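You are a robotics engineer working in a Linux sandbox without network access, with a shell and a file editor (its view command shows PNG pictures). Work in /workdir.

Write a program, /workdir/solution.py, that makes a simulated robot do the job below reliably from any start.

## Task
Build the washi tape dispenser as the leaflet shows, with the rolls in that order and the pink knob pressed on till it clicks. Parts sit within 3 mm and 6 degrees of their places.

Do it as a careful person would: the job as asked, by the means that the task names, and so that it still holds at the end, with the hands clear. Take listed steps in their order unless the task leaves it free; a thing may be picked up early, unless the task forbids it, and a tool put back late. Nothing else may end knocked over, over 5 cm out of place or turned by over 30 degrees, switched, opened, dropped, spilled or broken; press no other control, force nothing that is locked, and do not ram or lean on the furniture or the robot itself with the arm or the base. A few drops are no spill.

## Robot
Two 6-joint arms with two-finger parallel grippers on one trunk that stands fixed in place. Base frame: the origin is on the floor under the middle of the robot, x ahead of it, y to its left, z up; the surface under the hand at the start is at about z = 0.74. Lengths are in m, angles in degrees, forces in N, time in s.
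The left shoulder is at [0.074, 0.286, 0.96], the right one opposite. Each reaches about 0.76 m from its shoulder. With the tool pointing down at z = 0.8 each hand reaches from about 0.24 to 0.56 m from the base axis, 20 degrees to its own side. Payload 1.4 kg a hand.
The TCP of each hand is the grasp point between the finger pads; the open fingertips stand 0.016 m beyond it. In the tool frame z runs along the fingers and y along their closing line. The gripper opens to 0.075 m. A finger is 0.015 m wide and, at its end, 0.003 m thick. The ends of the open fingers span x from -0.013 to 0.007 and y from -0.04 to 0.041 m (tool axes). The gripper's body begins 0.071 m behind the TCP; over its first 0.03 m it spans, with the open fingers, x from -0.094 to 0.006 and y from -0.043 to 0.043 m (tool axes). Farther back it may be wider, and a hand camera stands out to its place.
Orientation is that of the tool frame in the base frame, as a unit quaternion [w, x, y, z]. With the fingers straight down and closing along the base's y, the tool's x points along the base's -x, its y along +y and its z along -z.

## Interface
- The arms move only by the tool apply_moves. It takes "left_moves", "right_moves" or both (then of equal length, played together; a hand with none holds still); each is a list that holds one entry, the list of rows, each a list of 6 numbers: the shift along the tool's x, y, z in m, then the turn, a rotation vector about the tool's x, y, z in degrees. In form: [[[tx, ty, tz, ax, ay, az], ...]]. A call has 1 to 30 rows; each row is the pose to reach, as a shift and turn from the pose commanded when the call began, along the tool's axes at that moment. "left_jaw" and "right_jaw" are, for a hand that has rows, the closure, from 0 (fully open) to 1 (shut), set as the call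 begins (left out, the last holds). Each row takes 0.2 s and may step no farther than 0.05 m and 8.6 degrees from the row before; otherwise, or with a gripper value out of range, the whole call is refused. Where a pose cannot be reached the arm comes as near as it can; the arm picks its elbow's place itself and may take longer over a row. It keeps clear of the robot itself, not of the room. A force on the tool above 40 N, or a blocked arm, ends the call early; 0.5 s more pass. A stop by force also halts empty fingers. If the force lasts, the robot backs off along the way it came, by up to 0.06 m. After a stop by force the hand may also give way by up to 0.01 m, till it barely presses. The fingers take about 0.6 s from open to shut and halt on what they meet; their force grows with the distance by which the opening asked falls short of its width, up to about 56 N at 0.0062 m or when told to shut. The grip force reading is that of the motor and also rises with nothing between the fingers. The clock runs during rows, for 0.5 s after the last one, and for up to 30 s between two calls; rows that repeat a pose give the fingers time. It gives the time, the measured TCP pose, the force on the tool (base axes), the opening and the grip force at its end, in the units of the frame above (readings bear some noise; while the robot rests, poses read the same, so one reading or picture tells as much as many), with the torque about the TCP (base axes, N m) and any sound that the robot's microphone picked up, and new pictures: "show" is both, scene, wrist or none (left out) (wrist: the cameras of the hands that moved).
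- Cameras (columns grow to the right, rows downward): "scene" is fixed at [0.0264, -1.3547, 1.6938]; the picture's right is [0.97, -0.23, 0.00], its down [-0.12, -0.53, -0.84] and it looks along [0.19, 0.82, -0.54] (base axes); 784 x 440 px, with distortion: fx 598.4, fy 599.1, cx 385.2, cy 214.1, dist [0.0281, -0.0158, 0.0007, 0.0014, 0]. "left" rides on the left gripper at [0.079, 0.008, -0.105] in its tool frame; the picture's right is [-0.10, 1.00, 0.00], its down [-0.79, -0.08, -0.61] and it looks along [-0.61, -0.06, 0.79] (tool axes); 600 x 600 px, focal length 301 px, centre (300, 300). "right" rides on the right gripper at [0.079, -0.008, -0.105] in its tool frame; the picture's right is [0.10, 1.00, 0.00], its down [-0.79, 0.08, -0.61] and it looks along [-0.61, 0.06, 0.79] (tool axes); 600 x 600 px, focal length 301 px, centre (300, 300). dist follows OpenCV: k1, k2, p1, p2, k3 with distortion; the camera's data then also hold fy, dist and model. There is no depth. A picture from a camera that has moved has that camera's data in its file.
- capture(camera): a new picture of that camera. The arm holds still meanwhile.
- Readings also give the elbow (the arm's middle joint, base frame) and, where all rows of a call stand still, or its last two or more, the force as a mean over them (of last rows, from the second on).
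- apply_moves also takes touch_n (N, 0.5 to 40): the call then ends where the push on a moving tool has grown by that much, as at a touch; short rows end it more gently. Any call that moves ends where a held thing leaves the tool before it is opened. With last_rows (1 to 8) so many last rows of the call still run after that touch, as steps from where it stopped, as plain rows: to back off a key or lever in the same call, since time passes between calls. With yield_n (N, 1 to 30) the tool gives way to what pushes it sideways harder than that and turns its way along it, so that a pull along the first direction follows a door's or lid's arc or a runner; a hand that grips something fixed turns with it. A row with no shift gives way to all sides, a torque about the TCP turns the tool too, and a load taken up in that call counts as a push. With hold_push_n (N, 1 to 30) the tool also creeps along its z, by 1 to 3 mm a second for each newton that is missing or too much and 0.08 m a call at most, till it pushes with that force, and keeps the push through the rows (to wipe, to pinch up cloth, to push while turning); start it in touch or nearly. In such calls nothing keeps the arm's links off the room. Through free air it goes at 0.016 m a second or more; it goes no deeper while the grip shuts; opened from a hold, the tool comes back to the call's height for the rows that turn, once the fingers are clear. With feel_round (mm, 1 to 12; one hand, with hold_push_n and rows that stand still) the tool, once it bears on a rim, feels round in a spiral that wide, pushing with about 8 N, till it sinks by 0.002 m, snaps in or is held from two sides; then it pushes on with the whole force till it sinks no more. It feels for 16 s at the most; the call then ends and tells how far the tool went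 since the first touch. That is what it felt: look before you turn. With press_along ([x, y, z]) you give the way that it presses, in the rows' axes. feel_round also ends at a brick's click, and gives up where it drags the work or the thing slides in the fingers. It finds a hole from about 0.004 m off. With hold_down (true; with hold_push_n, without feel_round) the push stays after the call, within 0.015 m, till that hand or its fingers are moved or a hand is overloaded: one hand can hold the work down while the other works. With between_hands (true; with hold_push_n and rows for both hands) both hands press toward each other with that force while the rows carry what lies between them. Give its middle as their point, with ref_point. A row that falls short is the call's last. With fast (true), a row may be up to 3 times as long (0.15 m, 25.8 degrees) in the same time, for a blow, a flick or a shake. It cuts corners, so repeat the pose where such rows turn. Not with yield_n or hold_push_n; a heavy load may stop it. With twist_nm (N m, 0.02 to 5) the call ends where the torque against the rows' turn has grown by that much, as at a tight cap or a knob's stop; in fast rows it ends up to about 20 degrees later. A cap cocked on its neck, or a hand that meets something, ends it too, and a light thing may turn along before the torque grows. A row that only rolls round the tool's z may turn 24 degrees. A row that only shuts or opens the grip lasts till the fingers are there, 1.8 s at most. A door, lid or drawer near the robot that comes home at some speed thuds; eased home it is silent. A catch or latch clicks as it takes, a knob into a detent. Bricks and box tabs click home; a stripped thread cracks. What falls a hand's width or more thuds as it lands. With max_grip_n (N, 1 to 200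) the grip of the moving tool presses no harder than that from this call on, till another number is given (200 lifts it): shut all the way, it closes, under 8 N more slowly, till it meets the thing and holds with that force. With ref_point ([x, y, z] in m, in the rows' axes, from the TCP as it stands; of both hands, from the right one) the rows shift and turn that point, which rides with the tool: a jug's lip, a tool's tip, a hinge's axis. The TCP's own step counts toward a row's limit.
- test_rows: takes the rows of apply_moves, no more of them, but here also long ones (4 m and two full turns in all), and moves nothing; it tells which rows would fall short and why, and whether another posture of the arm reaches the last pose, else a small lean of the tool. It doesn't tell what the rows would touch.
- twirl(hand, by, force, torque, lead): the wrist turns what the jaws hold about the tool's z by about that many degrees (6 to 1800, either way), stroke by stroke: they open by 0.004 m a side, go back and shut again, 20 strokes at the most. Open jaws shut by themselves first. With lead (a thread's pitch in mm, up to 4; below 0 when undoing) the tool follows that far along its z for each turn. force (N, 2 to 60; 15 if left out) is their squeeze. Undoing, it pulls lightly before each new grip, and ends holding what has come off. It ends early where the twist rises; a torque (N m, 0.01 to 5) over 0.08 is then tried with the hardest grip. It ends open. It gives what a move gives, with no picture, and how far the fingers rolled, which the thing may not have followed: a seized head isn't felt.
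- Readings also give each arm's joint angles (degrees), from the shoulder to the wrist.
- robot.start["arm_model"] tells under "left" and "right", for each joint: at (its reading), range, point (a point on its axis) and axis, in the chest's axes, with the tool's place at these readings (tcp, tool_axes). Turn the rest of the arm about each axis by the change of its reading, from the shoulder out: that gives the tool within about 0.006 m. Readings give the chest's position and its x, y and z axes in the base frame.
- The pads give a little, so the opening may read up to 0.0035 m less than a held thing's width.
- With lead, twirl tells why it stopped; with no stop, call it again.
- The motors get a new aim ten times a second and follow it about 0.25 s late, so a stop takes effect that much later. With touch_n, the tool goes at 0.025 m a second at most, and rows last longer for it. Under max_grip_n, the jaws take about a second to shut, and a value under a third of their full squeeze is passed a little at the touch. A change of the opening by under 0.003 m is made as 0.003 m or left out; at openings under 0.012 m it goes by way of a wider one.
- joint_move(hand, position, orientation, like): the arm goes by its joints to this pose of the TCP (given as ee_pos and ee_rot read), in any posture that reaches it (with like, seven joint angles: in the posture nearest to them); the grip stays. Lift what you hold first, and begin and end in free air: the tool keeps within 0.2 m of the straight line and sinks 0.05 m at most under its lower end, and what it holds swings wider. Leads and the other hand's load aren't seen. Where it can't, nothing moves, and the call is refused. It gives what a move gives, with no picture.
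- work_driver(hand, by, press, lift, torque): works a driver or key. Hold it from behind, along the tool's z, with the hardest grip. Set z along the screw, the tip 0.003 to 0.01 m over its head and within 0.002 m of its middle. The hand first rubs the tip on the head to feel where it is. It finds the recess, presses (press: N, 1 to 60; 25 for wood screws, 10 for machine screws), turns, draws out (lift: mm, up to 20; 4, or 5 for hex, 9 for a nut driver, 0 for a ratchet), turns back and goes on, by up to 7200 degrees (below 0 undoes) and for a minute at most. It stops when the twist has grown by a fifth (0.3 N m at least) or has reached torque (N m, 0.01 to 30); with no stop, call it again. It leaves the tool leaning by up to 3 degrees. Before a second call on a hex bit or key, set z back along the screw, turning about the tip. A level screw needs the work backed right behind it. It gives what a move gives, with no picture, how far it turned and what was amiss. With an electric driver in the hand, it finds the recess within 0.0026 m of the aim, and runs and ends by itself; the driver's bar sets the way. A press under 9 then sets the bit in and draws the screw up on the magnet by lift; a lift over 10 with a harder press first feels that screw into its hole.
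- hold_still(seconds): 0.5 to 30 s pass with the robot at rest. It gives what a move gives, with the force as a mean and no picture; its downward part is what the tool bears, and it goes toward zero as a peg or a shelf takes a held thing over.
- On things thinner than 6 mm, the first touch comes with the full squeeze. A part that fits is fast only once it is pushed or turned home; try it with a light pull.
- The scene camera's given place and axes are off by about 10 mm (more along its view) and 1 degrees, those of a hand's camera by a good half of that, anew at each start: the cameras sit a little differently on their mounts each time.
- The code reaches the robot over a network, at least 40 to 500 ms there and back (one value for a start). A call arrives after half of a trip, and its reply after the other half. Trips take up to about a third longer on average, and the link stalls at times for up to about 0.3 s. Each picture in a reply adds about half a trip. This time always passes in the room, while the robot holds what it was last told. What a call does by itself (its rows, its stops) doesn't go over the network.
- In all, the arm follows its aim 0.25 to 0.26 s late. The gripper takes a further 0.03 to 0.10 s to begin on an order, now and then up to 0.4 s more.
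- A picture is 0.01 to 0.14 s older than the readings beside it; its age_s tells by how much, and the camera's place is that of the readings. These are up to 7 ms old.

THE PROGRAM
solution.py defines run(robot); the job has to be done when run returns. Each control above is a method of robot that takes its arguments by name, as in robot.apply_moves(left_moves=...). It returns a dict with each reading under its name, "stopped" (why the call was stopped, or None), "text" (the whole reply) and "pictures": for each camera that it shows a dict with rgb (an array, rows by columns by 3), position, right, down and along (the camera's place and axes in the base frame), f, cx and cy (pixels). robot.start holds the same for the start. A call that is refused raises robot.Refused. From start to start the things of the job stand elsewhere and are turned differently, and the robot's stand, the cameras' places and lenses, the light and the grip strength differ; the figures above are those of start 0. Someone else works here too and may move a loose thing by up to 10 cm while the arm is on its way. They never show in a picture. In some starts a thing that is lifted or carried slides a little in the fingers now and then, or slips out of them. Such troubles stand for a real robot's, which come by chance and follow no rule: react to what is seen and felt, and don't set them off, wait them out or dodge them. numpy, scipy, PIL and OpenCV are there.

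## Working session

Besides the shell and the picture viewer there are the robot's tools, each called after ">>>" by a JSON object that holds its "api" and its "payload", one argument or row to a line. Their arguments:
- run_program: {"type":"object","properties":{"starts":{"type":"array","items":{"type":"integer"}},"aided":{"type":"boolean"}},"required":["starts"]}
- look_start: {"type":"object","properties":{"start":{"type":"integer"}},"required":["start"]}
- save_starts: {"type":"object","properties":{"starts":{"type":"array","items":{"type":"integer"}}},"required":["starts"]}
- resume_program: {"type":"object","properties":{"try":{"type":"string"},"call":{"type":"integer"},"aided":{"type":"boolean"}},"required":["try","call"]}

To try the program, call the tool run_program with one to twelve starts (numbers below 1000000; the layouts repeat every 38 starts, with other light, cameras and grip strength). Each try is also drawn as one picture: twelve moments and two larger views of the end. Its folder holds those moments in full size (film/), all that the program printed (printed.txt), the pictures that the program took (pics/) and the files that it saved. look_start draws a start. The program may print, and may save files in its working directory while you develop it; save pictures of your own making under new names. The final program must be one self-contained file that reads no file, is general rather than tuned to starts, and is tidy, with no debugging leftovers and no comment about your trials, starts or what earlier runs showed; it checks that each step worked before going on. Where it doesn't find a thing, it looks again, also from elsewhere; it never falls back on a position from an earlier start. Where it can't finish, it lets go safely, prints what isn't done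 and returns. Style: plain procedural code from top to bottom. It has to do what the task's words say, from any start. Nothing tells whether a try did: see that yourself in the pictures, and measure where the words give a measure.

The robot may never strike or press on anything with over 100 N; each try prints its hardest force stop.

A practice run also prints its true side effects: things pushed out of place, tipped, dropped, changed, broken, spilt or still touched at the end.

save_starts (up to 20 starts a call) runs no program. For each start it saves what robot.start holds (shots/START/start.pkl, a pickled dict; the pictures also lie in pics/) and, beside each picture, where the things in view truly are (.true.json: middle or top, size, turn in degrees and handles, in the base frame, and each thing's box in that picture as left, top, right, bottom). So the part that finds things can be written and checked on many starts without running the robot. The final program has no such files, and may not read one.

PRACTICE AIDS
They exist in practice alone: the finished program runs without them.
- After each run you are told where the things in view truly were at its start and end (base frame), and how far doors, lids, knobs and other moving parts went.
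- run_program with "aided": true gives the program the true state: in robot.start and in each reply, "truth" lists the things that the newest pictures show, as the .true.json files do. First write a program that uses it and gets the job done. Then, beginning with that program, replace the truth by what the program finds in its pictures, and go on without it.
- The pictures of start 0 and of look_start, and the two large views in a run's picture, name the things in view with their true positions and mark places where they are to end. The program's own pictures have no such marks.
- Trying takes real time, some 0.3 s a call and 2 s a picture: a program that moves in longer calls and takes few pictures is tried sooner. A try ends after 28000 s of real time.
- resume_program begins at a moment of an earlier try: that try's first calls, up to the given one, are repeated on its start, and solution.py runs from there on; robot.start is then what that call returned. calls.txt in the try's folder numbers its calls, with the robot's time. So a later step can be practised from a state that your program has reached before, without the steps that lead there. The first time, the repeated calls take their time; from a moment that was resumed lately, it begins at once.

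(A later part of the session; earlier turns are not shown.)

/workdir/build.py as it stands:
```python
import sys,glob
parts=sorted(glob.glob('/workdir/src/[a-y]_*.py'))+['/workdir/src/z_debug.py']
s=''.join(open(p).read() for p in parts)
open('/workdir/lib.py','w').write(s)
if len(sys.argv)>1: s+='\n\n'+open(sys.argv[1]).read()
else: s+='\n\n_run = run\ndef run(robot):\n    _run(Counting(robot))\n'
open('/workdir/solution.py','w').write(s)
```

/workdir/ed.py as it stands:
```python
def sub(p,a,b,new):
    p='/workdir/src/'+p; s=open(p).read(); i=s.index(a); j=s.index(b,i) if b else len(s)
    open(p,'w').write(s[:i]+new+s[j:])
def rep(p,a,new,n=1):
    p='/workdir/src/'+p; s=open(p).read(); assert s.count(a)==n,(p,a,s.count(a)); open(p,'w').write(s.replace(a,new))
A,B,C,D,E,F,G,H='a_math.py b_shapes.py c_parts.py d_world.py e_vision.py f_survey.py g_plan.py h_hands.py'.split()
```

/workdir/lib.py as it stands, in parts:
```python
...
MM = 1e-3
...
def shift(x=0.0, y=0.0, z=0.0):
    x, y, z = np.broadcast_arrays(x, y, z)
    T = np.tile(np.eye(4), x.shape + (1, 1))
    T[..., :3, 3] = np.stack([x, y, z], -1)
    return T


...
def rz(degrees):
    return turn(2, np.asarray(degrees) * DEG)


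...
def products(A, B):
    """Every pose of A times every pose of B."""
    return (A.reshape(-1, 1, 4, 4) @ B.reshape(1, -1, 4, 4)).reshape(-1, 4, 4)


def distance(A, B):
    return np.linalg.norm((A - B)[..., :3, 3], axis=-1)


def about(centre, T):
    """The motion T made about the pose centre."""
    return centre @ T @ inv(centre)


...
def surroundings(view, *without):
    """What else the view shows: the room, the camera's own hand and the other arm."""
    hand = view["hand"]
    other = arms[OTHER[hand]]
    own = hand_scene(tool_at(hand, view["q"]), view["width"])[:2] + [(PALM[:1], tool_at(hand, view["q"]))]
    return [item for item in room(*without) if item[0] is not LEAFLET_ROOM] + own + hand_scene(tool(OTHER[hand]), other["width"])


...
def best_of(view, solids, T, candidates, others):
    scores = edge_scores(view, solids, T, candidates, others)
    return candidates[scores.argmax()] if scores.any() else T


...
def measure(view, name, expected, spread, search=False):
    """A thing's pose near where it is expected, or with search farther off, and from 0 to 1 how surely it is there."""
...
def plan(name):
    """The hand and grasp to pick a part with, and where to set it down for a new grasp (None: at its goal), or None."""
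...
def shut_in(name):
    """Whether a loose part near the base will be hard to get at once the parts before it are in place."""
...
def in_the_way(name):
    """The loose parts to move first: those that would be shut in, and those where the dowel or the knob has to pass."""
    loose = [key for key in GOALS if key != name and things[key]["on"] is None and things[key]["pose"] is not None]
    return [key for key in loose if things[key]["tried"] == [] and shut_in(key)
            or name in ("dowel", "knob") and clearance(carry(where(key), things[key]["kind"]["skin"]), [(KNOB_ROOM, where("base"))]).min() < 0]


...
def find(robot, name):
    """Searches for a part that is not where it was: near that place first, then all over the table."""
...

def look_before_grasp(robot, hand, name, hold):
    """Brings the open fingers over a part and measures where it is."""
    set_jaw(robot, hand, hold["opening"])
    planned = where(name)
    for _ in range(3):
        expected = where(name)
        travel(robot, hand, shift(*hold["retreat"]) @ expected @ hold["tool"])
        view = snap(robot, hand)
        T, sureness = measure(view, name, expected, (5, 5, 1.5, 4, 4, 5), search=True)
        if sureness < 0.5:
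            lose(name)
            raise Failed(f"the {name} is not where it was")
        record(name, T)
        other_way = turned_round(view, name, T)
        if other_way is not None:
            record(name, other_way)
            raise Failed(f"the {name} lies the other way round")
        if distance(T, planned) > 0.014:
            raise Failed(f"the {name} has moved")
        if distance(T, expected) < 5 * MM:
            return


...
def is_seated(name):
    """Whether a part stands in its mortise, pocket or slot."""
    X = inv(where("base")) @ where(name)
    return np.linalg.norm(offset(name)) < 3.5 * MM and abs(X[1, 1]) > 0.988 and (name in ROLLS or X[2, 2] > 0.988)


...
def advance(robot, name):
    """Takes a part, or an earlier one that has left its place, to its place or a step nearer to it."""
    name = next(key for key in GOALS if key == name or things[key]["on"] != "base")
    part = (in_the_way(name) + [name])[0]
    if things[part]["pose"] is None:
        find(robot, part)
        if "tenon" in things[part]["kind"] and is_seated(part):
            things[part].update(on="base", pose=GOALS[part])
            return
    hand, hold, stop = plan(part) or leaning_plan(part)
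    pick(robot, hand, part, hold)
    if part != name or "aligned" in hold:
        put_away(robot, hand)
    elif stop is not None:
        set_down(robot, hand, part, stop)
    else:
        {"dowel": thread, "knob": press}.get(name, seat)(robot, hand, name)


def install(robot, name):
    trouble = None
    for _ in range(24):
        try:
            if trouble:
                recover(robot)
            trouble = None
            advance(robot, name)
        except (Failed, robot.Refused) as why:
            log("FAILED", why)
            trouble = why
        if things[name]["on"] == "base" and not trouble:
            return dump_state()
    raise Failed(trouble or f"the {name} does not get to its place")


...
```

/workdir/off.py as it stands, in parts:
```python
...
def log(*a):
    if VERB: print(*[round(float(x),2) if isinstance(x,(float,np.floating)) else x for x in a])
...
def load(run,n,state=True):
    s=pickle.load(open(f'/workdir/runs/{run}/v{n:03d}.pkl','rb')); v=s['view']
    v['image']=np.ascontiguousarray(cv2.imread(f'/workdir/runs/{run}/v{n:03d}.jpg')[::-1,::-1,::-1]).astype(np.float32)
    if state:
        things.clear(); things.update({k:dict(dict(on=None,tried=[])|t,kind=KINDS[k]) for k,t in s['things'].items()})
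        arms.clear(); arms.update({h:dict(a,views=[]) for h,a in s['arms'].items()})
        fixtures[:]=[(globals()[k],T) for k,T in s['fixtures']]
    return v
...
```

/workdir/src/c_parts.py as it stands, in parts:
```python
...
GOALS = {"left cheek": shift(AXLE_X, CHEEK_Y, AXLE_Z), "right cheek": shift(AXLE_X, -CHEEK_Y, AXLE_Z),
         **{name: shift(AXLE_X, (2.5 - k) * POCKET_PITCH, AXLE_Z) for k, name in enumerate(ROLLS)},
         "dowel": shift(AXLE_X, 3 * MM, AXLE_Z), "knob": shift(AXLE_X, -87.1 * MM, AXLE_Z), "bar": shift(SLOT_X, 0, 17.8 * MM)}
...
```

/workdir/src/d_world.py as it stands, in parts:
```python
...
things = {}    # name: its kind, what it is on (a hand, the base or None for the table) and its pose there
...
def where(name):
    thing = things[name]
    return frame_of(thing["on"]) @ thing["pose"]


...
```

View /workdir/v/m.jpg

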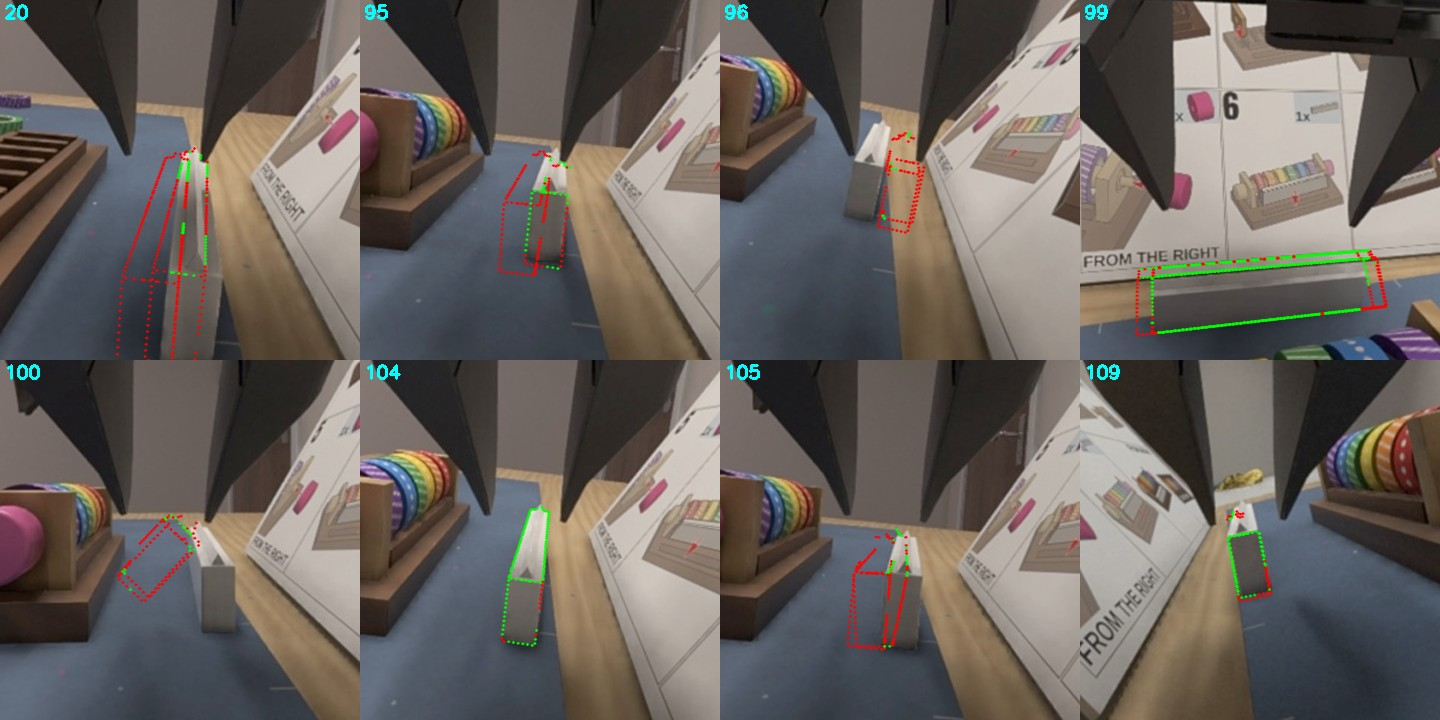

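```bash
cd /workdir; python3 - <<'E'
exec(open('/workdir/ed.py').read())
rep(H,'''        T, sureness = measure(view, name, expected, (5, 5, 1.5, 4, 4, 5), search=True)
        if sureness < 0.5:''','''        T, sureness = measure_loose(view, name)
        if sureness < 0.5:''')
rep(H,'''def look_before_grasp(''','''def measure_loose(view, name):
    """Like measure, for a part on the table. If it is not plain to see at its place, the ground around is searched."""
    expected, spread, steps = where(name), (5, 5, 1.5, 4, 4, 5), np.arange(-24, 25, 2) * MM
    T, sureness = measure(view, name, expected, spread, search=True)
    if sureness < 0.7:
        around = products(shift(*np.meshgrid(steps, steps)), about(shift(*expected[:3, 3]), rz([-6, -3, 0, 3, 6])) @ expected)
        start = best_of(view, things[name]["kind"]["solids"], expected, around, surroundings(view, name))
        far, far_sureness = measure(view, name, start, spread)
        if far_sureness > sureness + 0.1:
            return far, far_sureness
    return T, sureness


def look_before_grasp(''')
rep(H,"if distance(T, planned) > 0.014:","if distance(T, planned) > 0.02:")
rep(G,'''things[key]["tried"] == [] and shut_in(key)''','''len(things[key]["tried"]) < 4 and shut_in(key)''')
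rep(H,'''    part = (in_the_way(name) + [name])[0]
''','''    lost = [key for key in GOALS if things[key]["pose"] is None]
    part = (lost or in_the_way(name) or [name])[0]
''')
sub(H,'''    if things[part]["pose"] is None:
        find(robot, part)''','''    hand, hold, stop = plan(part)''','''    if lost:
        find(robot, part)
        if "tenon" in things[part]["kind"] and is_seated(part):
            things[part].update(on="base", pose=GOALS[part])
        return
''')
E
python3 build.py; cat > t6.py <<'E'
exec(open('/workdir/off.py').read())
import glob,re
for d in sorted(glob.glob('runs/04[09]_*')+glob.glob('runs/037_*')+glob.glob('runs/051_*')):
    L=open(d+'/log.txt').read().split('\n'); n=None
    for i,l in enumerate(L):
        if ' VIEW ' in l: n=int(l.split()[-2])
        m=re.search(r'FAILED the (.*) (is not where it was|has moved)',l)
        if m and m[1]!='base':
            v=load(d.split('/')[1],n); name=m[1]
            a=measure(v,name,where(name),(5,5,1.5,4,4,5),search=True)[1]
            T,s=measure_loose(v,name); print(d[5:],n,name,round(a,2),round(s,2),((T-where(name))[:3,3]/MM).round())
E
python3 t6.py; grep -h "^truly" /dev/null; grep -c "" runs/051_start221/log.txt; grep "spot.*None" runs/0[345]*/log.txt | head
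```

```text
037_start114 77 purple 0.34 0.51 [-4. -0.  0.]
037_start119 107 knob 0.09 0.09 [-0. -7. -0.]
037_start131 71 purple 0.36 0.8 [-11.  -6.   0.]
037_start131 98 bar 0.42 0.42 [0. 0. 0.]
037_start133 40 orange 0.62 0.62 [3. 8. 1.]
037_start133 101 bar 0.05 0.05 [1. 1. 0.]
037_start140 29 red 0.0 0.0 [0. 0. 0.]
037_start146 70 purple 0.3 0.42 [-8. -6. -1.]
037_start149 44 yellow 0.47 0.47 [2. 2. 1.]
037_start149 88 knob 0.0 0.0 [ 5. -4.  1.]
040_start160 60 blue 0.03 0.03 [ 7. -8.  0.]
040_start161 36 red 0.26 0.97 [ 5. -0.  5.]
040_start161 77 purple 0.53 0.53 [-0.  5.  2.]
040_start166 76 orange 0.31 0.82 [-15.  25.   1.]
040_start168 54 green 0.0 0.0 [-5. -5. -0.]
040_start170 51 green 0.0 0.0 [-4.  0. -0.]
040_start173 75 purple 0.7 0.7 [ 2. -1.  0.]
040_start173 79 purple 0.59 0.59 [ 1. -1.  0.]
049_start212 83 knob 0.0 0.0 [0. 0. 0.]
049_start217 59 green 0.0 0.0 [-0.  0.  0.]
049_start218 33 red 0.0 0.0 [3. 0. 0.]
049_start221 91 bar 0.16 0.61 [14.  8.  1.]
049_start221 95 bar 0.09 0.71 [-13.  -5.   0.]
049_start221 100 bar 0.08 0.08 [13.  1.  0.]
049_start224 221 dowel 0.48 0.78 [ 1. 22. -1.]
051_start221 20 bar 0.07 0.61 [11.  4.  2.]
051_start221 95 bar 0.62 0.62 [ 9. -3. -1.]
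051_start221 96 bar 0.01 0.61 [-18.   0.   0.]
051_start221 100 bar 0.01 0.01 [-0. -7.  0.]
051_start221 105 bar 0.01 0.48 [16.  7. -1.]
051_start258 65 green 0.77 0.77 [3. 4. 2.]
051_start258 103 knob 0.0 0.0 [ 0.  0. -0.]
051_start260 70 purple 0.17 0.43 [-12. -15.  -1.]
574
```

```bash
cd /workdir; python3 - <<'E'
exec(open('/workdir/ed.py').read())
rep(H,"for _ in range(24):","for _ in range(32):")
E
python3 build.py
```

```text
(no output)
```

>>> {"api": "run_program", "payload": {
  "starts": [297,267,268,270,271,273,274,275,276,277,278,279]
}}

```text
start 297: the program ran to its end; ended at 974 s after 465 calls; force stops 0; side effects: none; picture: runs/052_start297/film.png
truly, at the start (base frame, m): dispenser cheek middle [0.34, 0.1, 0.773], turned -90.0 degrees; dispenser cheek middle [0.34, -0.24, 0.773], turned -90.0 degrees; patterned roll middle [0.407, -0.299, 0.753], turned -154.0 degrees; patterned roll middle [0.376, -0.008, 0.753], turned 58.0 degrees; patterned roll middle [0.435, -0.402, 0.753], turned 69.0 degrees; patterned roll middle [0.409, 0.093, 0.753], turned 176.0 degrees; patterned roll middle [0.255, -0.338, 0.752], turned -103.0 degrees; patterned roll middle [0.347, 0.276, 0.753], turned -73.0 degrees; dowel middle [0.313, -0.069, 0.767], turned 0.0 degrees; tear bar middle [0.582, -0.091, 0.762], turned 87.0 degrees; end knob middle [0.549, -0.242, 0.755], turned 3.0 degrees; taping board middle [0.43, -0.07, 0.751], turned -90.0 degrees; dispenser base middle [0.476, -0.07, 0.76], turned -90.0 degrees
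truly, at the end (base frame, m): dispenser cheek middle [0.491, 0.003, 0.777], turned -90.0 degrees; dispenser cheek middle [0.492, -0.142, 0.777], turned -90.0 degrees; patterned roll middle [0.491, -0.017, 0.784], turned 0.0 degrees; patterned roll middle [0.492, -0.038, 0.784], turned 0.0 degrees; patterned roll middle [0.492, -0.06, 0.785], turned -1.0 degrees; patterned roll middle [0.492, -0.08, 0.785], turned 0.0 degrees; patterned roll middle [0.492, -0.102, 0.785], turned -179.0 degrees; patterned roll middle [0.493, -0.123, 0.785], turned -179.0 degrees; dowel middle [0.493, -0.067, 0.784], turned 0.0 degrees; tear bar middle [0.445, -0.07, 0.766], turned 90.0 degrees; end knob middle [0.493, -0.158, 0.783], turned -180.0 degrees

start 267: the program ran to its end; ended at 831 s after 376 calls; force stops 0; side effects: none; picture: runs/052_start267/film.png
truly, at the start (base frame, m): dispenser cheek middle [0.39, 0.25, 0.773], turned -90.0 degrees; dispenser cheek middle [0.39, -0.09, 0.773], turned -90.0 degrees; patterned roll middle [0.325, -0.256, 0.753], turned 31.0 degrees; patterned roll middle [0.428, 0.192, 0.753], turned 81.0 degrees; patterned roll middle [0.399, -0.15, 0.753], turned -178.0 degrees; patterned roll middle [0.373, 0.323, 0.753], turned 53.0 degrees; patterned roll middle [0.571, -0.187, 0.753], turned 29.0 degrees; patterned roll middle [0.545, 0.399, 0.753], turned 166.0 degrees; dowel middle [0.363, 0.081, 0.767], turned 0.0 degrees; tear bar middle [0.425, 0.08, 0.762], turned -90.0 degrees; end knob middle [0.631, 0.005, 0.755], turned 28.0 degrees; taping board middle [0.48, 0.08, 0.751], turned -90.0 degrees; dispenser base middle [0.526, 0.08, 0.76], turned -90.0 degrees
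truly, at the end (base frame, m): dispenser cheek middle [0.54, 0.153, 0.777], turned -90.0 degrees; dispenser cheek middle [0.54, 0.007, 0.777], turned -90.0 degrees; patterned roll middle [0.542, 0.133, 0.784], turned 178.0 degrees; patterned roll middle [0.54, 0.112, 0.784], turned -2.0 degrees; patterned roll middle [0.541, 0.09, 0.784], turned 178.0 degrees; patterned roll middle [0.541, 0.069, 0.784], turned 179.0 degrees; patterned roll middle [0.541, 0.048, 0.784], turned -1.0 degrees; patterned roll middle [0.54, 0.028, 0.785], turned 1.0 degrees; dowel middle [0.541, 0.085, 0.784], turned 0.0 degrees; tear bar middle [0.494, 0.08, 0.766], turned -90.0 degrees; end knob middle [0.541, -0.007, 0.783], turned 180.0 degrees

start 268: the program ran to its end; ended at 822 s after 406 calls; force stops 0; side effects: none; picture: runs/052_start268/film.png
truly, at the start (base frame, m): dispenser cheek middle [0.34, 0.25, 0.773], turned -90.0 degrees; dispenser cheek middle [0.34, -0.09, 0.773], turned -90.0 degrees; patterned roll middle [0.561, -0.058, 0.753], turned 104.0 degrees; patterned roll middle [0.257, 0.302, 0.752], turned -168.0 degrees; patterned roll middle [0.43, -0.076, 0.753], turned 86.0 degrees; patterned roll middle [0.463, 0.445, 0.753], turned 80.0 degrees; patterned roll middle [0.577, 0.204, 0.753], turned 180.0 degrees; patterned roll middle [0.541, 0.404, 0.753], turned 176.0 degrees; dowel middle [0.313, 0.081, 0.767], turned 0.0 degrees; tear bar middle [0.375, 0.08, 0.762], turned -90.0 degrees; end knob middle [0.57, -0.213, 0.755], turned 129.0 degrees; taping board middle [0.43, 0.08, 0.751], turned -90.0 degrees; dispenser base middle [0.476, 0.08, 0.76], turned -90.0 degrees
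truly, at the end (base frame, m): dispenser cheek middle [0.491, 0.153, 0.777], turned -90.0 degrees; dispenser cheek middle [0.491, 0.007, 0.777], turned -90.0 degrees; patterned roll middle [0.489, 0.132, 0.784], turned -180.0 degrees; patterned roll middle [0.491, 0.111, 0.784], turned -1.0 degrees; patterned roll middle [0.491, 0.09, 0.784], turned -1.0 degrees; patterned roll middle [0.491, 0.07, 0.784], turned 180.0 degrees; patterned roll middle [0.489, 0.048, 0.784], turned -1.0 degrees; patterned roll middle [0.491, 0.028, 0.784], turned 0.0 degrees; dowel middle [0.49, 0.083, 0.784], turned 0.0 degrees; tear bar middle [0.443, 0.08, 0.766], turned -90.0 degrees; end knob middle [0.49, -0.008, 0.783], turned 0.0 degrees

start 270: the program ran to its end; ended at 879 s after 363 calls; force stops 0; side effects: none; picture: runs/052_start270/film.png
truly, at the start (base frame, m): dispenser cheek middle [0.44, 0.1, 0.773], turned -90.0 degrees; dispenser cheek middle [0.44, -0.24, 0.773], turned -90.0 degrees; patterned roll middle [0.516, -0.343, 0.753], turned -116.0 degrees; patterned roll middle [0.408, 0.255, 0.753], turned -117.0 degrees; patterned roll middle [0.634, -0.395, 0.753], turned 175.0 degrees; patterned roll middle [0.636, 0.288, 0.753], turned -84.0 degrees; patterned roll middle [0.674, -0.057, 0.753], turned 143.0 degrees; patterned roll middle [0.37, 0.134, 0.753], turned -157.0 degrees; dowel middle [0.413, -0.069, 0.767], turned 0.0 degrees; tear bar middle [0.373, -0.319, 0.762], turned 51.0 degrees; end knob middle [0.366, -0.083, 0.755], turned -178.0 degrees; taping board middle [0.53, -0.07, 0.751], turned -90.0 degrees; dispenser base middle [0.576, -0.07, 0.76], turned -90.0 degrees
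truly, at the end (base frame, m): dispenser cheek middle [0.591, 0.003, 0.777], turned -90.0 degrees; dispenser cheek middle [0.591, -0.143, 0.777], turned -90.0 degrees; patterned roll middle [0.59, -0.017, 0.784], turned 179.0 degrees; patterned roll middle [0.59, -0.039, 0.785], turned 178.0 degrees; patterned roll middle [0.59, -0.06, 0.784], turned -2.0 degrees; patterned roll middle [0.59, -0.08, 0.784], turned 0.0 degrees; patterned roll middle [0.591, -0.102, 0.784], turned 179.0 degrees; patterned roll middle [0.591, -0.123, 0.784], turned -180.0 degrees; dowel middle [0.591, -0.065, 0.784], turned 0.0 degrees; tear bar middle [0.543, -0.07, 0.766], turned 90.0 degrees; end knob middle [0.59, -0.157, 0.783], turned 0.0 degrees

start 271: the program ran to its end; ended at 1110 s after 514 calls; force stops 0; side effects: washi dowel is still touched; picture: runs/052_start271/film.png
truly, at the start (base frame, m): dispenser cheek middle [0.29, 0.3, 0.773], turned -90.0 degrees; dispenser cheek middle [0.29, -0.04, 0.773], turned -90.0 degrees; patterned roll middle [0.205, -0.135, 0.752], turned -87.0 degrees; patterned roll middle [0.413, 0.368, 0.753], turned 81.0 degrees; patterned roll middle [0.516, -0.04, 0.753], turned -37.0 degrees; patterned roll middle [0.519, 0.238, 0.753], turned -10.0 degrees; patterned roll middle [0.538, -0.146, 0.753], turned -120.0 degrees; patterned roll middle [0.53, 0.408, 0.753], turned -114.0 degrees; dowel middle [0.263, 0.131, 0.767], turned 0.0 degrees; tear bar middle [0.325, 0.13, 0.762], turned -90.0 degrees; end knob middle [0.294, -0.134, 0.755], turned -105.0 degrees; taping board middle [0.38, 0.13, 0.751], turned -90.0 degrees; dispenser base middle [0.426, 0.13, 0.76], turned -90.0 degrees; tape dispenser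 leaflet middle [0.67, 0.115, 0.873], turned -91.0 degrees
truly, at the end (base frame, m): dispenser cheek middle [0.296, 0.479, 0.948], turned 6.0 degrees; dispenser cheek middle [0.442, 0.2, 0.777], turned -88.0 degrees; patterned roll middle [0.311, 0.482, 0.945], turned -108.0 degrees; patterned roll middle [0.348, 0.486, 0.932], turned 85.0 degrees; patterned roll middle [0.363, 0.487, 0.927], turned 47.0 degrees; patterned roll middle [0.378, 0.487, 0.922], turned -81.0 degrees; patterned roll middle [0.392, 0.488, 0.917], turned -24.0 degrees; patterned roll middle [0.558, -0.018, 0.762], turned 111.0 degrees; dowel middle [0.356, 0.486, 0.935], turned 156.0 degrees; tear bar middle [0.325, 0.13, 0.762], turned -90.0 degrees; end knob middle [0.271, -0.203, 0.755], turned -103.0 degrees; dispenser base middle [0.426, 0.273, 0.76], turned -88.0 degrees; taping board middle [0.38, 0.13, 0.751], turned -90.0 degrees
Stopped, as there is no room to set the dowel down. Not in place: dowel, knob, bar

start 273: the program ran to its end; ended at 898 s after 392 calls; force stops 0; side effects: none; picture: runs/052_start273/film.png
truly, at the start (base frame, m): dispenser cheek middle [0.39, 0.1, 0.773], turned -90.0 degrees; dispenser cheek middle [0.39, -0.24, 0.773], turned -90.0 degrees; patterned roll middle [0.372, -0.403, 0.753], turned -40.0 degrees; patterned roll middle [0.442, 0.281, 0.753], turned 93.0 degrees; patterned roll middle [0.559, -0.408, 0.753], turned -22.0 degrees; patterned roll middle [0.567, 0.089, 0.753], turned 48.0 degrees; patterned roll middle [0.638, -0.24, 0.753], turned -29.0 degrees; patterned roll middle [0.573, 0.164, 0.753], turned 177.0 degrees; dowel middle [0.363, -0.069, 0.767], turned 0.0 degrees; tear bar middle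 [0.281, -0.193, 0.748], turned -109.0 degrees; end knob middle [0.57, -0.239, 0.755], turned 57.0 degrees; taping board middle [0.48, -0.07, 0.751], turned -90.0 degrees; dispenser base middle [0.526, -0.07, 0.76], turned -90.0 degrees
truly, at the end (base frame, m): dispenser cheek middle [0.541, 0.002, 0.777], turned -90.0 degrees; dispenser cheek middle [0.541, -0.143, 0.777], turned -90.0 degrees; patterned roll middle [0.541, -0.018, 0.784], turned -1.0 degrees; patterned roll middle [0.541, -0.039, 0.784], turned 178.0 degrees; patterned roll middle [0.541, -0.06, 0.784], turned 178.0 degrees; patterned roll middle [0.541, -0.081, 0.784], turned 179.0 degrees; patterned roll middle [0.54, -0.102, 0.784], turned 0.0 degrees; patterned roll middle [0.541, -0.123, 0.784], turned 0.0 degrees; dowel middle [0.541, -0.067, 0.784], turned 0.0 degrees; tear bar middle [0.493, -0.07, 0.766], turned -90.0 degrees; end knob middle [0.541, -0.159, 0.783], turned 0.0 degrees

start 274: the program ran to its end; ended at 987 s after 439 calls; force stops 0; side effects: none; picture: runs/052_start274/film.png
truly, at the start (base frame, m): dispenser cheek middle [0.44, 0.3, 0.773], turned -90.0 degrees; dispenser cheek middle [0.44, -0.04, 0.773], turned -90.0 degrees; patterned roll middle [0.64, -0.158, 0.753], turned -16.0 degrees; patterned roll middle [0.623, 0.338, 0.753], turned 71.0 degrees; patterned roll middle [0.507, -0.195, 0.753], turned 72.0 degrees; patterned roll middle [0.391, 0.392, 0.753], turned -125.0 degrees; patterned roll middle [0.41, -0.185, 0.753], turned 59.0 degrees; patterned roll middle [0.468, 0.485, 0.753], turned 57.0 degrees; dowel middle [0.413, 0.131, 0.767], turned 0.0 degrees; tear bar middle [0.475, 0.13, 0.762], turned -90.0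 degrees; end knob middle [0.465, -0.002, 0.755], turned -133.0 degrees; taping board middle [0.53, 0.13, 0.751], turned -90.0 degrees; dispenser base middle [0.576, 0.13, 0.76], turned -90.0 degrees
truly, at the end (base frame, m): dispenser cheek middle [0.595, 0.201, 0.777], turned -92.0 degrees; dispenser cheek middle [0.591, 0.055, 0.777], turned -91.0 degrees; patterned roll middle [0.593, 0.181, 0.785], turned -2.0 degrees; patterned roll middle [0.593, 0.16, 0.784], turned -2.0 degrees; patterned roll middle [0.594, 0.139, 0.784], turned 177.0 degrees; patterned roll middle [0.592, 0.118, 0.785], turned 178.0 degrees; patterned roll middle [0.593, 0.097, 0.784], turned 177.0 degrees; patterned roll middle [0.592, 0.076, 0.785], turned -4.0 degrees; dowel middle [0.593, 0.133, 0.784], turned -1.0 degrees; tear bar middle [0.546, 0.129, 0.766], turned -91.0 degrees; end knob middle [0.59, 0.041, 0.783], turned 179.0 degrees

start 275: the program ran to its end; ended at 757 s after 388 calls; force stops 0; side effects: none; picture: runs/052_start275/film.png
truly, at the start (base frame, m): dispenser cheek middle [0.39, 0.15, 0.773], turned -90.0 degrees; dispenser cheek middle [0.39, -0.19, 0.773], turned -90.0 degrees; patterned roll middle [0.628, 0.0, 0.753], turned -37.0 degrees; patterned roll middle [0.519, 0.226, 0.753], turned 169.0 degrees; patterned roll middle [0.494, -0.299, 0.753], turned 117.0 degrees; patterned roll middle [0.514, 0.316, 0.753], turned -9.0 degrees; patterned roll middle [0.307, 0.045, 0.752], turned 96.0 degrees; patterned roll middle [0.357, 0.233, 0.753], turned 5.0 degrees; dowel middle [0.363, -0.019, 0.767], turned 0.0 degrees; tear bar middle [0.35, -0.15, 0.762], turned -168.0 degrees; end knob middle [0.619, -0.206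, 0.755], turned -24.0 degrees; taping board middle [0.48, -0.02, 0.751], turned -90.0 degrees; dispenser base middle [0.526, -0.02, 0.76], turned -90.0 degrees
truly, at the end (base frame, m): dispenser cheek middle [0.541, 0.052, 0.777], turned -90.0 degrees; dispenser cheek middle [0.54, -0.094, 0.777], turned -90.0 degrees; patterned roll middle [0.54, 0.032, 0.784], turned 178.0 degrees; patterned roll middle [0.541, 0.011, 0.784], turned 178.0 degrees; patterned roll middle [0.54, -0.01, 0.784], turned -2.0 degrees; patterned roll middle [0.54, -0.031, 0.784], turned 178.0 degrees; patterned roll middle [0.541, -0.052, 0.784], turned 178.0 degrees; patterned roll middle [0.541, -0.073, 0.784], turned -179.0 degrees; dowel middle [0.541, -0.017, 0.784], turned 0.0 degrees; tear bar middle [0.493, -0.02, 0.766], turned -90.0 degrees; end knob middle [0.541, -0.109, 0.784], turned 180.0 degrees

start 276: the program ran to its end; ended at 841 s after 416 calls; force stops 0; side effects: none; picture: runs/052_start276/film.png
truly, at the start (base frame, m): dispenser cheek middle [0.39, 0.3, 0.773], turned -90.0 degrees; dispenser cheek middle [0.39, -0.04, 0.773], turned -90.0 degrees; patterned roll middle [0.595, -0.135, 0.753], turned -56.0 degrees; patterned roll middle [0.522, 0.271, 0.753], turned -39.0 degrees; patterned roll middle [0.471, -0.229, 0.753], turned -70.0 degrees; patterned roll middle [0.512, 0.446, 0.753], turned 22.0 degrees; patterned roll middle [0.483, -0.05, 0.753], turned 109.0 degrees; patterned roll middle [0.637, 0.334, 0.753], turned -147.0 degrees; dowel middle [0.363, 0.131, 0.767], turned 0.0 degrees; tear bar middle [0.374, -0.091, 0.762], turned 173.0 degrees; end knob middle [0.619, 0.005, 0.755], turned -176.0 degrees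; taping board middle [0.48, 0.13, 0.751], turned -90.0 degrees; dispenser base middle [0.526, 0.13, 0.76], turned -90.0 degrees
truly, at the end (base frame, m): dispenser cheek middle [0.543, 0.202, 0.777], turned -91.0 degrees; dispenser cheek middle [0.541, 0.057, 0.777], turned -91.0 degrees; patterned roll middle [0.543, 0.182, 0.784], turned 179.0 degrees; patterned roll middle [0.541, 0.161, 0.784], turned -2.0 degrees; patterned roll middle [0.541, 0.14, 0.784], turned -1.0 degrees; patterned roll middle [0.542, 0.119, 0.784], turned -1.0 degrees; patterned roll middle [0.542, 0.097, 0.785], turned -2.0 degrees; patterned roll middle [0.54, 0.077, 0.784], turned -1.0 degrees; dowel middle [0.543, 0.132, 0.783], turned -1.0 degrees; tear bar middle [0.495, 0.13, 0.766], turned 89.0 degrees; end knob middle [0.541, 0.041, 0.783], turned 179.0 degrees

start 277: the program ran to its end; ended at 832 s after 396 calls; force stops 0; side effects: none; picture: runs/052_start277/film.png
truly, at the start (base frame, m): dispenser cheek middle [0.34, 0.25, 0.773], turned -90.0 degrees; dispenser cheek middle [0.34, -0.09, 0.773], turned -90.0 degrees; patterned roll middle [0.256, -0.103, 0.752], turned 117.0 degrees; patterned roll middle [0.428, 0.306, 0.753], turned 179.0 degrees; patterned roll middle [0.321, -0.263, 0.753], turned -30.0 degrees; patterned roll middle [0.252, 0.272, 0.751], turned -100.0 degrees; patterned roll middle [0.571, -0.199, 0.753], turned 87.0 degrees; patterned roll middle [0.567, 0.166, 0.753], turned 3.0 degrees; dowel middle [0.313, 0.081, 0.767], turned 0.0 degrees; tear bar middle [0.377, 0.14, 0.762], turned 113.0 degrees; end knob middle [0.471, -0.235, 0.755], turned 83.0 degrees; taping board middle [0.43, 0.08, 0.751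], turned -90.0 degrees; dispenser base middle [0.476, 0.08, 0.76], turned -90.0 degrees
truly, at the end (base frame, m): dispenser cheek middle [0.491, 0.152, 0.777], turned -90.0 degrees; dispenser cheek middle [0.491, 0.006, 0.777], turned -90.0 degrees; patterned roll middle [0.491, 0.132, 0.784], turned 179.0 degrees; patterned roll middle [0.491, 0.111, 0.784], turned 180.0 degrees; patterned roll middle [0.491, 0.09, 0.784], turned 178.0 degrees; patterned roll middle [0.49, 0.069, 0.784], turned 179.0 degrees; patterned roll middle [0.489, 0.048, 0.784], turned -1.0 degrees; patterned roll middle [0.491, 0.027, 0.784], turned 0.0 degrees; dowel middle [0.491, 0.083, 0.784], turned 180.0 degrees; tear bar middle [0.443, 0.08, 0.766], turned 90.0 degrees; end knob middle [0.491, -0.009, 0.783], turned 0.0 degrees

start 278: the program ran to its end; ended at 874 s after 401 calls; force stops 0; side effects: none; picture: runs/052_start278/film.png
truly, at the start (base frame, m): dispenser cheek middle [0.34, 0.15, 0.773], turned -90.0 degrees; dispenser cheek middle [0.34, -0.19, 0.773], turned -90.0 degrees; patterned roll middle [0.539, -0.193, 0.753], turned -154.0 degrees; patterned roll middle [0.274, 0.221, 0.753], turned 13.0 degrees; patterned roll middle [0.479, -0.265, 0.753], turned 158.0 degrees; patterned roll middle [0.507, 0.229, 0.753], turned 122.0 degrees; patterned roll middle [0.4, -0.359, 0.753], turned -177.0 degrees; patterned roll middle [0.375, 0.032, 0.753], turned -76.0 degrees; dowel middle [0.313, -0.019, 0.767], turned 0.0 degrees; tear bar middle [0.304, 0.108, 0.762], turned -9.0 degrees; end knob middle [0.587, -0.089, 0.755], turned 26.0 degrees; taping board middle [0.43, -0.02, 0.751], turned -90.0 degrees; dispenser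 base middle [0.476, -0.02, 0.76], turned -90.0 degrees
truly, at the end (base frame, m): dispenser cheek middle [0.491, 0.052, 0.777], turned -90.0 degrees; dispenser cheek middle [0.491, -0.093, 0.777], turned -90.0 degrees; patterned roll middle [0.491, 0.032, 0.784], turned 179.0 degrees; patterned roll middle [0.491, 0.011, 0.784], turned 0.0 degrees; patterned roll middle [0.491, -0.01, 0.784], turned -1.0 degrees; patterned roll middle [0.49, -0.031, 0.784], turned 0.0 degrees; patterned roll middle [0.491, -0.052, 0.784], turned 1.0 degrees; patterned roll middle [0.492, -0.073, 0.784], turned -180.0 degrees; dowel middle [0.49, -0.017, 0.784], turned -180.0 degrees; tear bar middle [0.443, -0.02, 0.766], turned 90.0 degrees; end knob middle [0.491, -0.109, 0.783], turned -180.0 degrees

start 279: the program ran to its end; ended at 739 s after 371 calls; force stops 0; side effects: none; picture: runs/052_start279/film.png
truly, at the start (base frame, m): dispenser cheek middle [0.29, 0.15, 0.773], turned -90.0 degrees; dispenser cheek middle [0.29, -0.19, 0.773], turned -90.0 degrees; patterned roll middle [0.378, -0.169, 0.753], turned 59.0 degrees; patterned roll middle [0.418, 0.285, 0.753], turned -174.0 degrees; patterned roll middle [0.368, -0.265, 0.753], turned -103.0 degrees; patterned roll middle [0.272, 0.284, 0.753], turned 168.0 degrees; patterned roll middle [0.231, -0.235, 0.753], turned 83.0 degrees; patterned roll middle [0.537, 0.16, 0.753], turned 114.0 degrees; dowel middle [0.263, -0.019, 0.767], turned 0.0 degrees; tear bar middle [0.533, -0.292, 0.762], turned 16.0 degrees; end knob middle [0.342, -0.363, 0.755], turned 144.0 degrees; taping board middle [0.38, -0.02, 0.751], turned -90.0 degrees; dispenser base middle [0.426, -0.02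, 0.76], turned -90.0 degrees
truly, at the end (base frame, m): dispenser cheek middle [0.441, 0.052, 0.777], turned -90.0 degrees; dispenser cheek middle [0.44, -0.094, 0.777], turned -90.0 degrees; patterned roll middle [0.44, 0.032, 0.784], turned 179.0 degrees; patterned roll middle [0.44, 0.011, 0.784], turned -2.0 degrees; patterned roll middle [0.44, -0.01, 0.784], turned -1.0 degrees; patterned roll middle [0.441, -0.031, 0.784], turned -1.0 degrees; patterned roll middle [0.441, -0.052, 0.784], turned 0.0 degrees; patterned roll middle [0.44, -0.072, 0.784], turned 0.0 degrees; dowel middle [0.441, -0.017, 0.784], turned 0.0 degrees; tear bar middle [0.393, -0.02, 0.766], turned 90.0 degrees; end knob middle [0.441, -0.109, 0.783], turned 180.0 degrees
```

```bash
cd /workdir; cat lg.sh; ./lg.sh 052 | tail -60; wc -l src/*.py
```

```text
#!/bin/bash
for r in "$@"; do for d in /workdir/runs/${r}_*; do echo "== $(basename $d) $(grep ' down ' $d/log.txt | grep -v 'set down' | awk '{printf "%s ", substr($5,1,3)}')pecks $(grep -c peck $d/log.txt) dowel $(grep -c 'dowel at' $d/log.txt)"; grep "FAILED\|GAVE\|TEXT" $d/log.txt | grep -v "heard: snap'\]\|left the tool" | sed 's/ [0-9]*s [0-9]*r//' | cut -c1-110 | head -${N:-8};  cat $d/printed.txt | tail -5; done; done
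== 052_start267 lef rig red ora yel gre blu pur bar pecks 3 dowel 10
== 052_start268 lef rig red ora yel gre gre gre blu pur bar pecks 1 dowel 8
[120] FAILED the orange is not where it was
[130] TEXT left ["left hand out of reach, approached as far as the arm can: row 10 (row 10: the arm would meet
== 052_start270 lef rig red ora yel gre blu pur bar pecks 1 dowel 9
== 052_start271 lef rig red ora yel gre blu pur pecks 0 dowel 24
[125] FAILED the orange slipped out of the fingers
[176] FAILED something lies where the yellow was to be set down
[408] FAILED the dowel does not go through the right cheek
[419] FAILED something lies where the dowel was to be set down
[427] FAILED something lies where the dowel was to be set down
[434] FAILED something lies where the dowel was to be set down
[441] FAILED something lies where the dowel was to be set down
[450] FAILED something lies where the dowel was to be set down
Stopped, as there is no room to set the dowel down. Not in place: dowel, knob, bar
== 052_start273 lef rig red ora yel gre blu pur bar pecks 1 dowel 8
[93] FAILED the red slipped out of the fingers
== 052_start274 lef rig red ora yel gre blu blu pur bar pecks 1 dowel 24
== 052_start275 lef rig red ora yel gre blu pur bar bar pecks 1 dowel 8
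[21] TEXT left ['left hand out of reach, approached as far as the arm can: row 12 (row 12: joint 4 at its end 
== 052_start276 lef rig red ora yel gre blu pur bar pecks 1 dowel 12
== 052_start277 lef rig red ora yel gre blu pur bar pecks 1 dowel 8
[183] FAILED the green is not where it was
[193] TEXT left ["left hand out of reach, approached as far as the arm can: row 10 (row 10: the arm would meet
[196] TEXT left ["left hand out of reach, approached as far as the arm can: row 1 (row 1: the arm would meet t
[197] FAILED out of reach
[201] TEXT left ["left hand out of reach, approached as far as the arm can: row 1 (row 1: the arm would meet t
[202] FAILED out of reach
[206] TEXT left ["left hand out of reach, approached as far as the arm can: row 1 (row 1: the arm would meet t
[207] FAILED out of reach
== 052_start278 lef rig red ora yel gre blu pur bar pecks 1 dowel 8
[58] FAILED the left cheek slipped out of the fingers
[146] FAILED something lies where the orange was to be set down
[163] FAILED the orange slipped out of the fingers
== 052_start279 lef rig red ora yel gre blu pur bar pecks 1 dowel 9
== 052_start297 lef rig rig red ora yel gre blu pur bar pecks 1 dowel 8
[55] FAILED out of reach
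[72] FAILED something lies where the bar was to be set down
[80] FAILED something lies where the bar was to be set down
[94] TEXT right ['the right forearm leant on something, up to 4 N']
[174] FAILED the orange is not where it was
[187] FAILED the orange is not where it was
[294] FAILED the blue is not where it was
[304] TEXT right ["right hand out of reach, approached as far as the arm can: row 10 (row 10: the arm would me
  117 src/a_math.py
  137 src/b_shapes.py
  119 src/c_parts.py
  289 src/d_world.py
  249 src/e_vision.py
  221 src/f_survey.py
  160 src/g_plan.py
  566 src/h_hands.py
   39 src/z_debug.py
 1897 total
```

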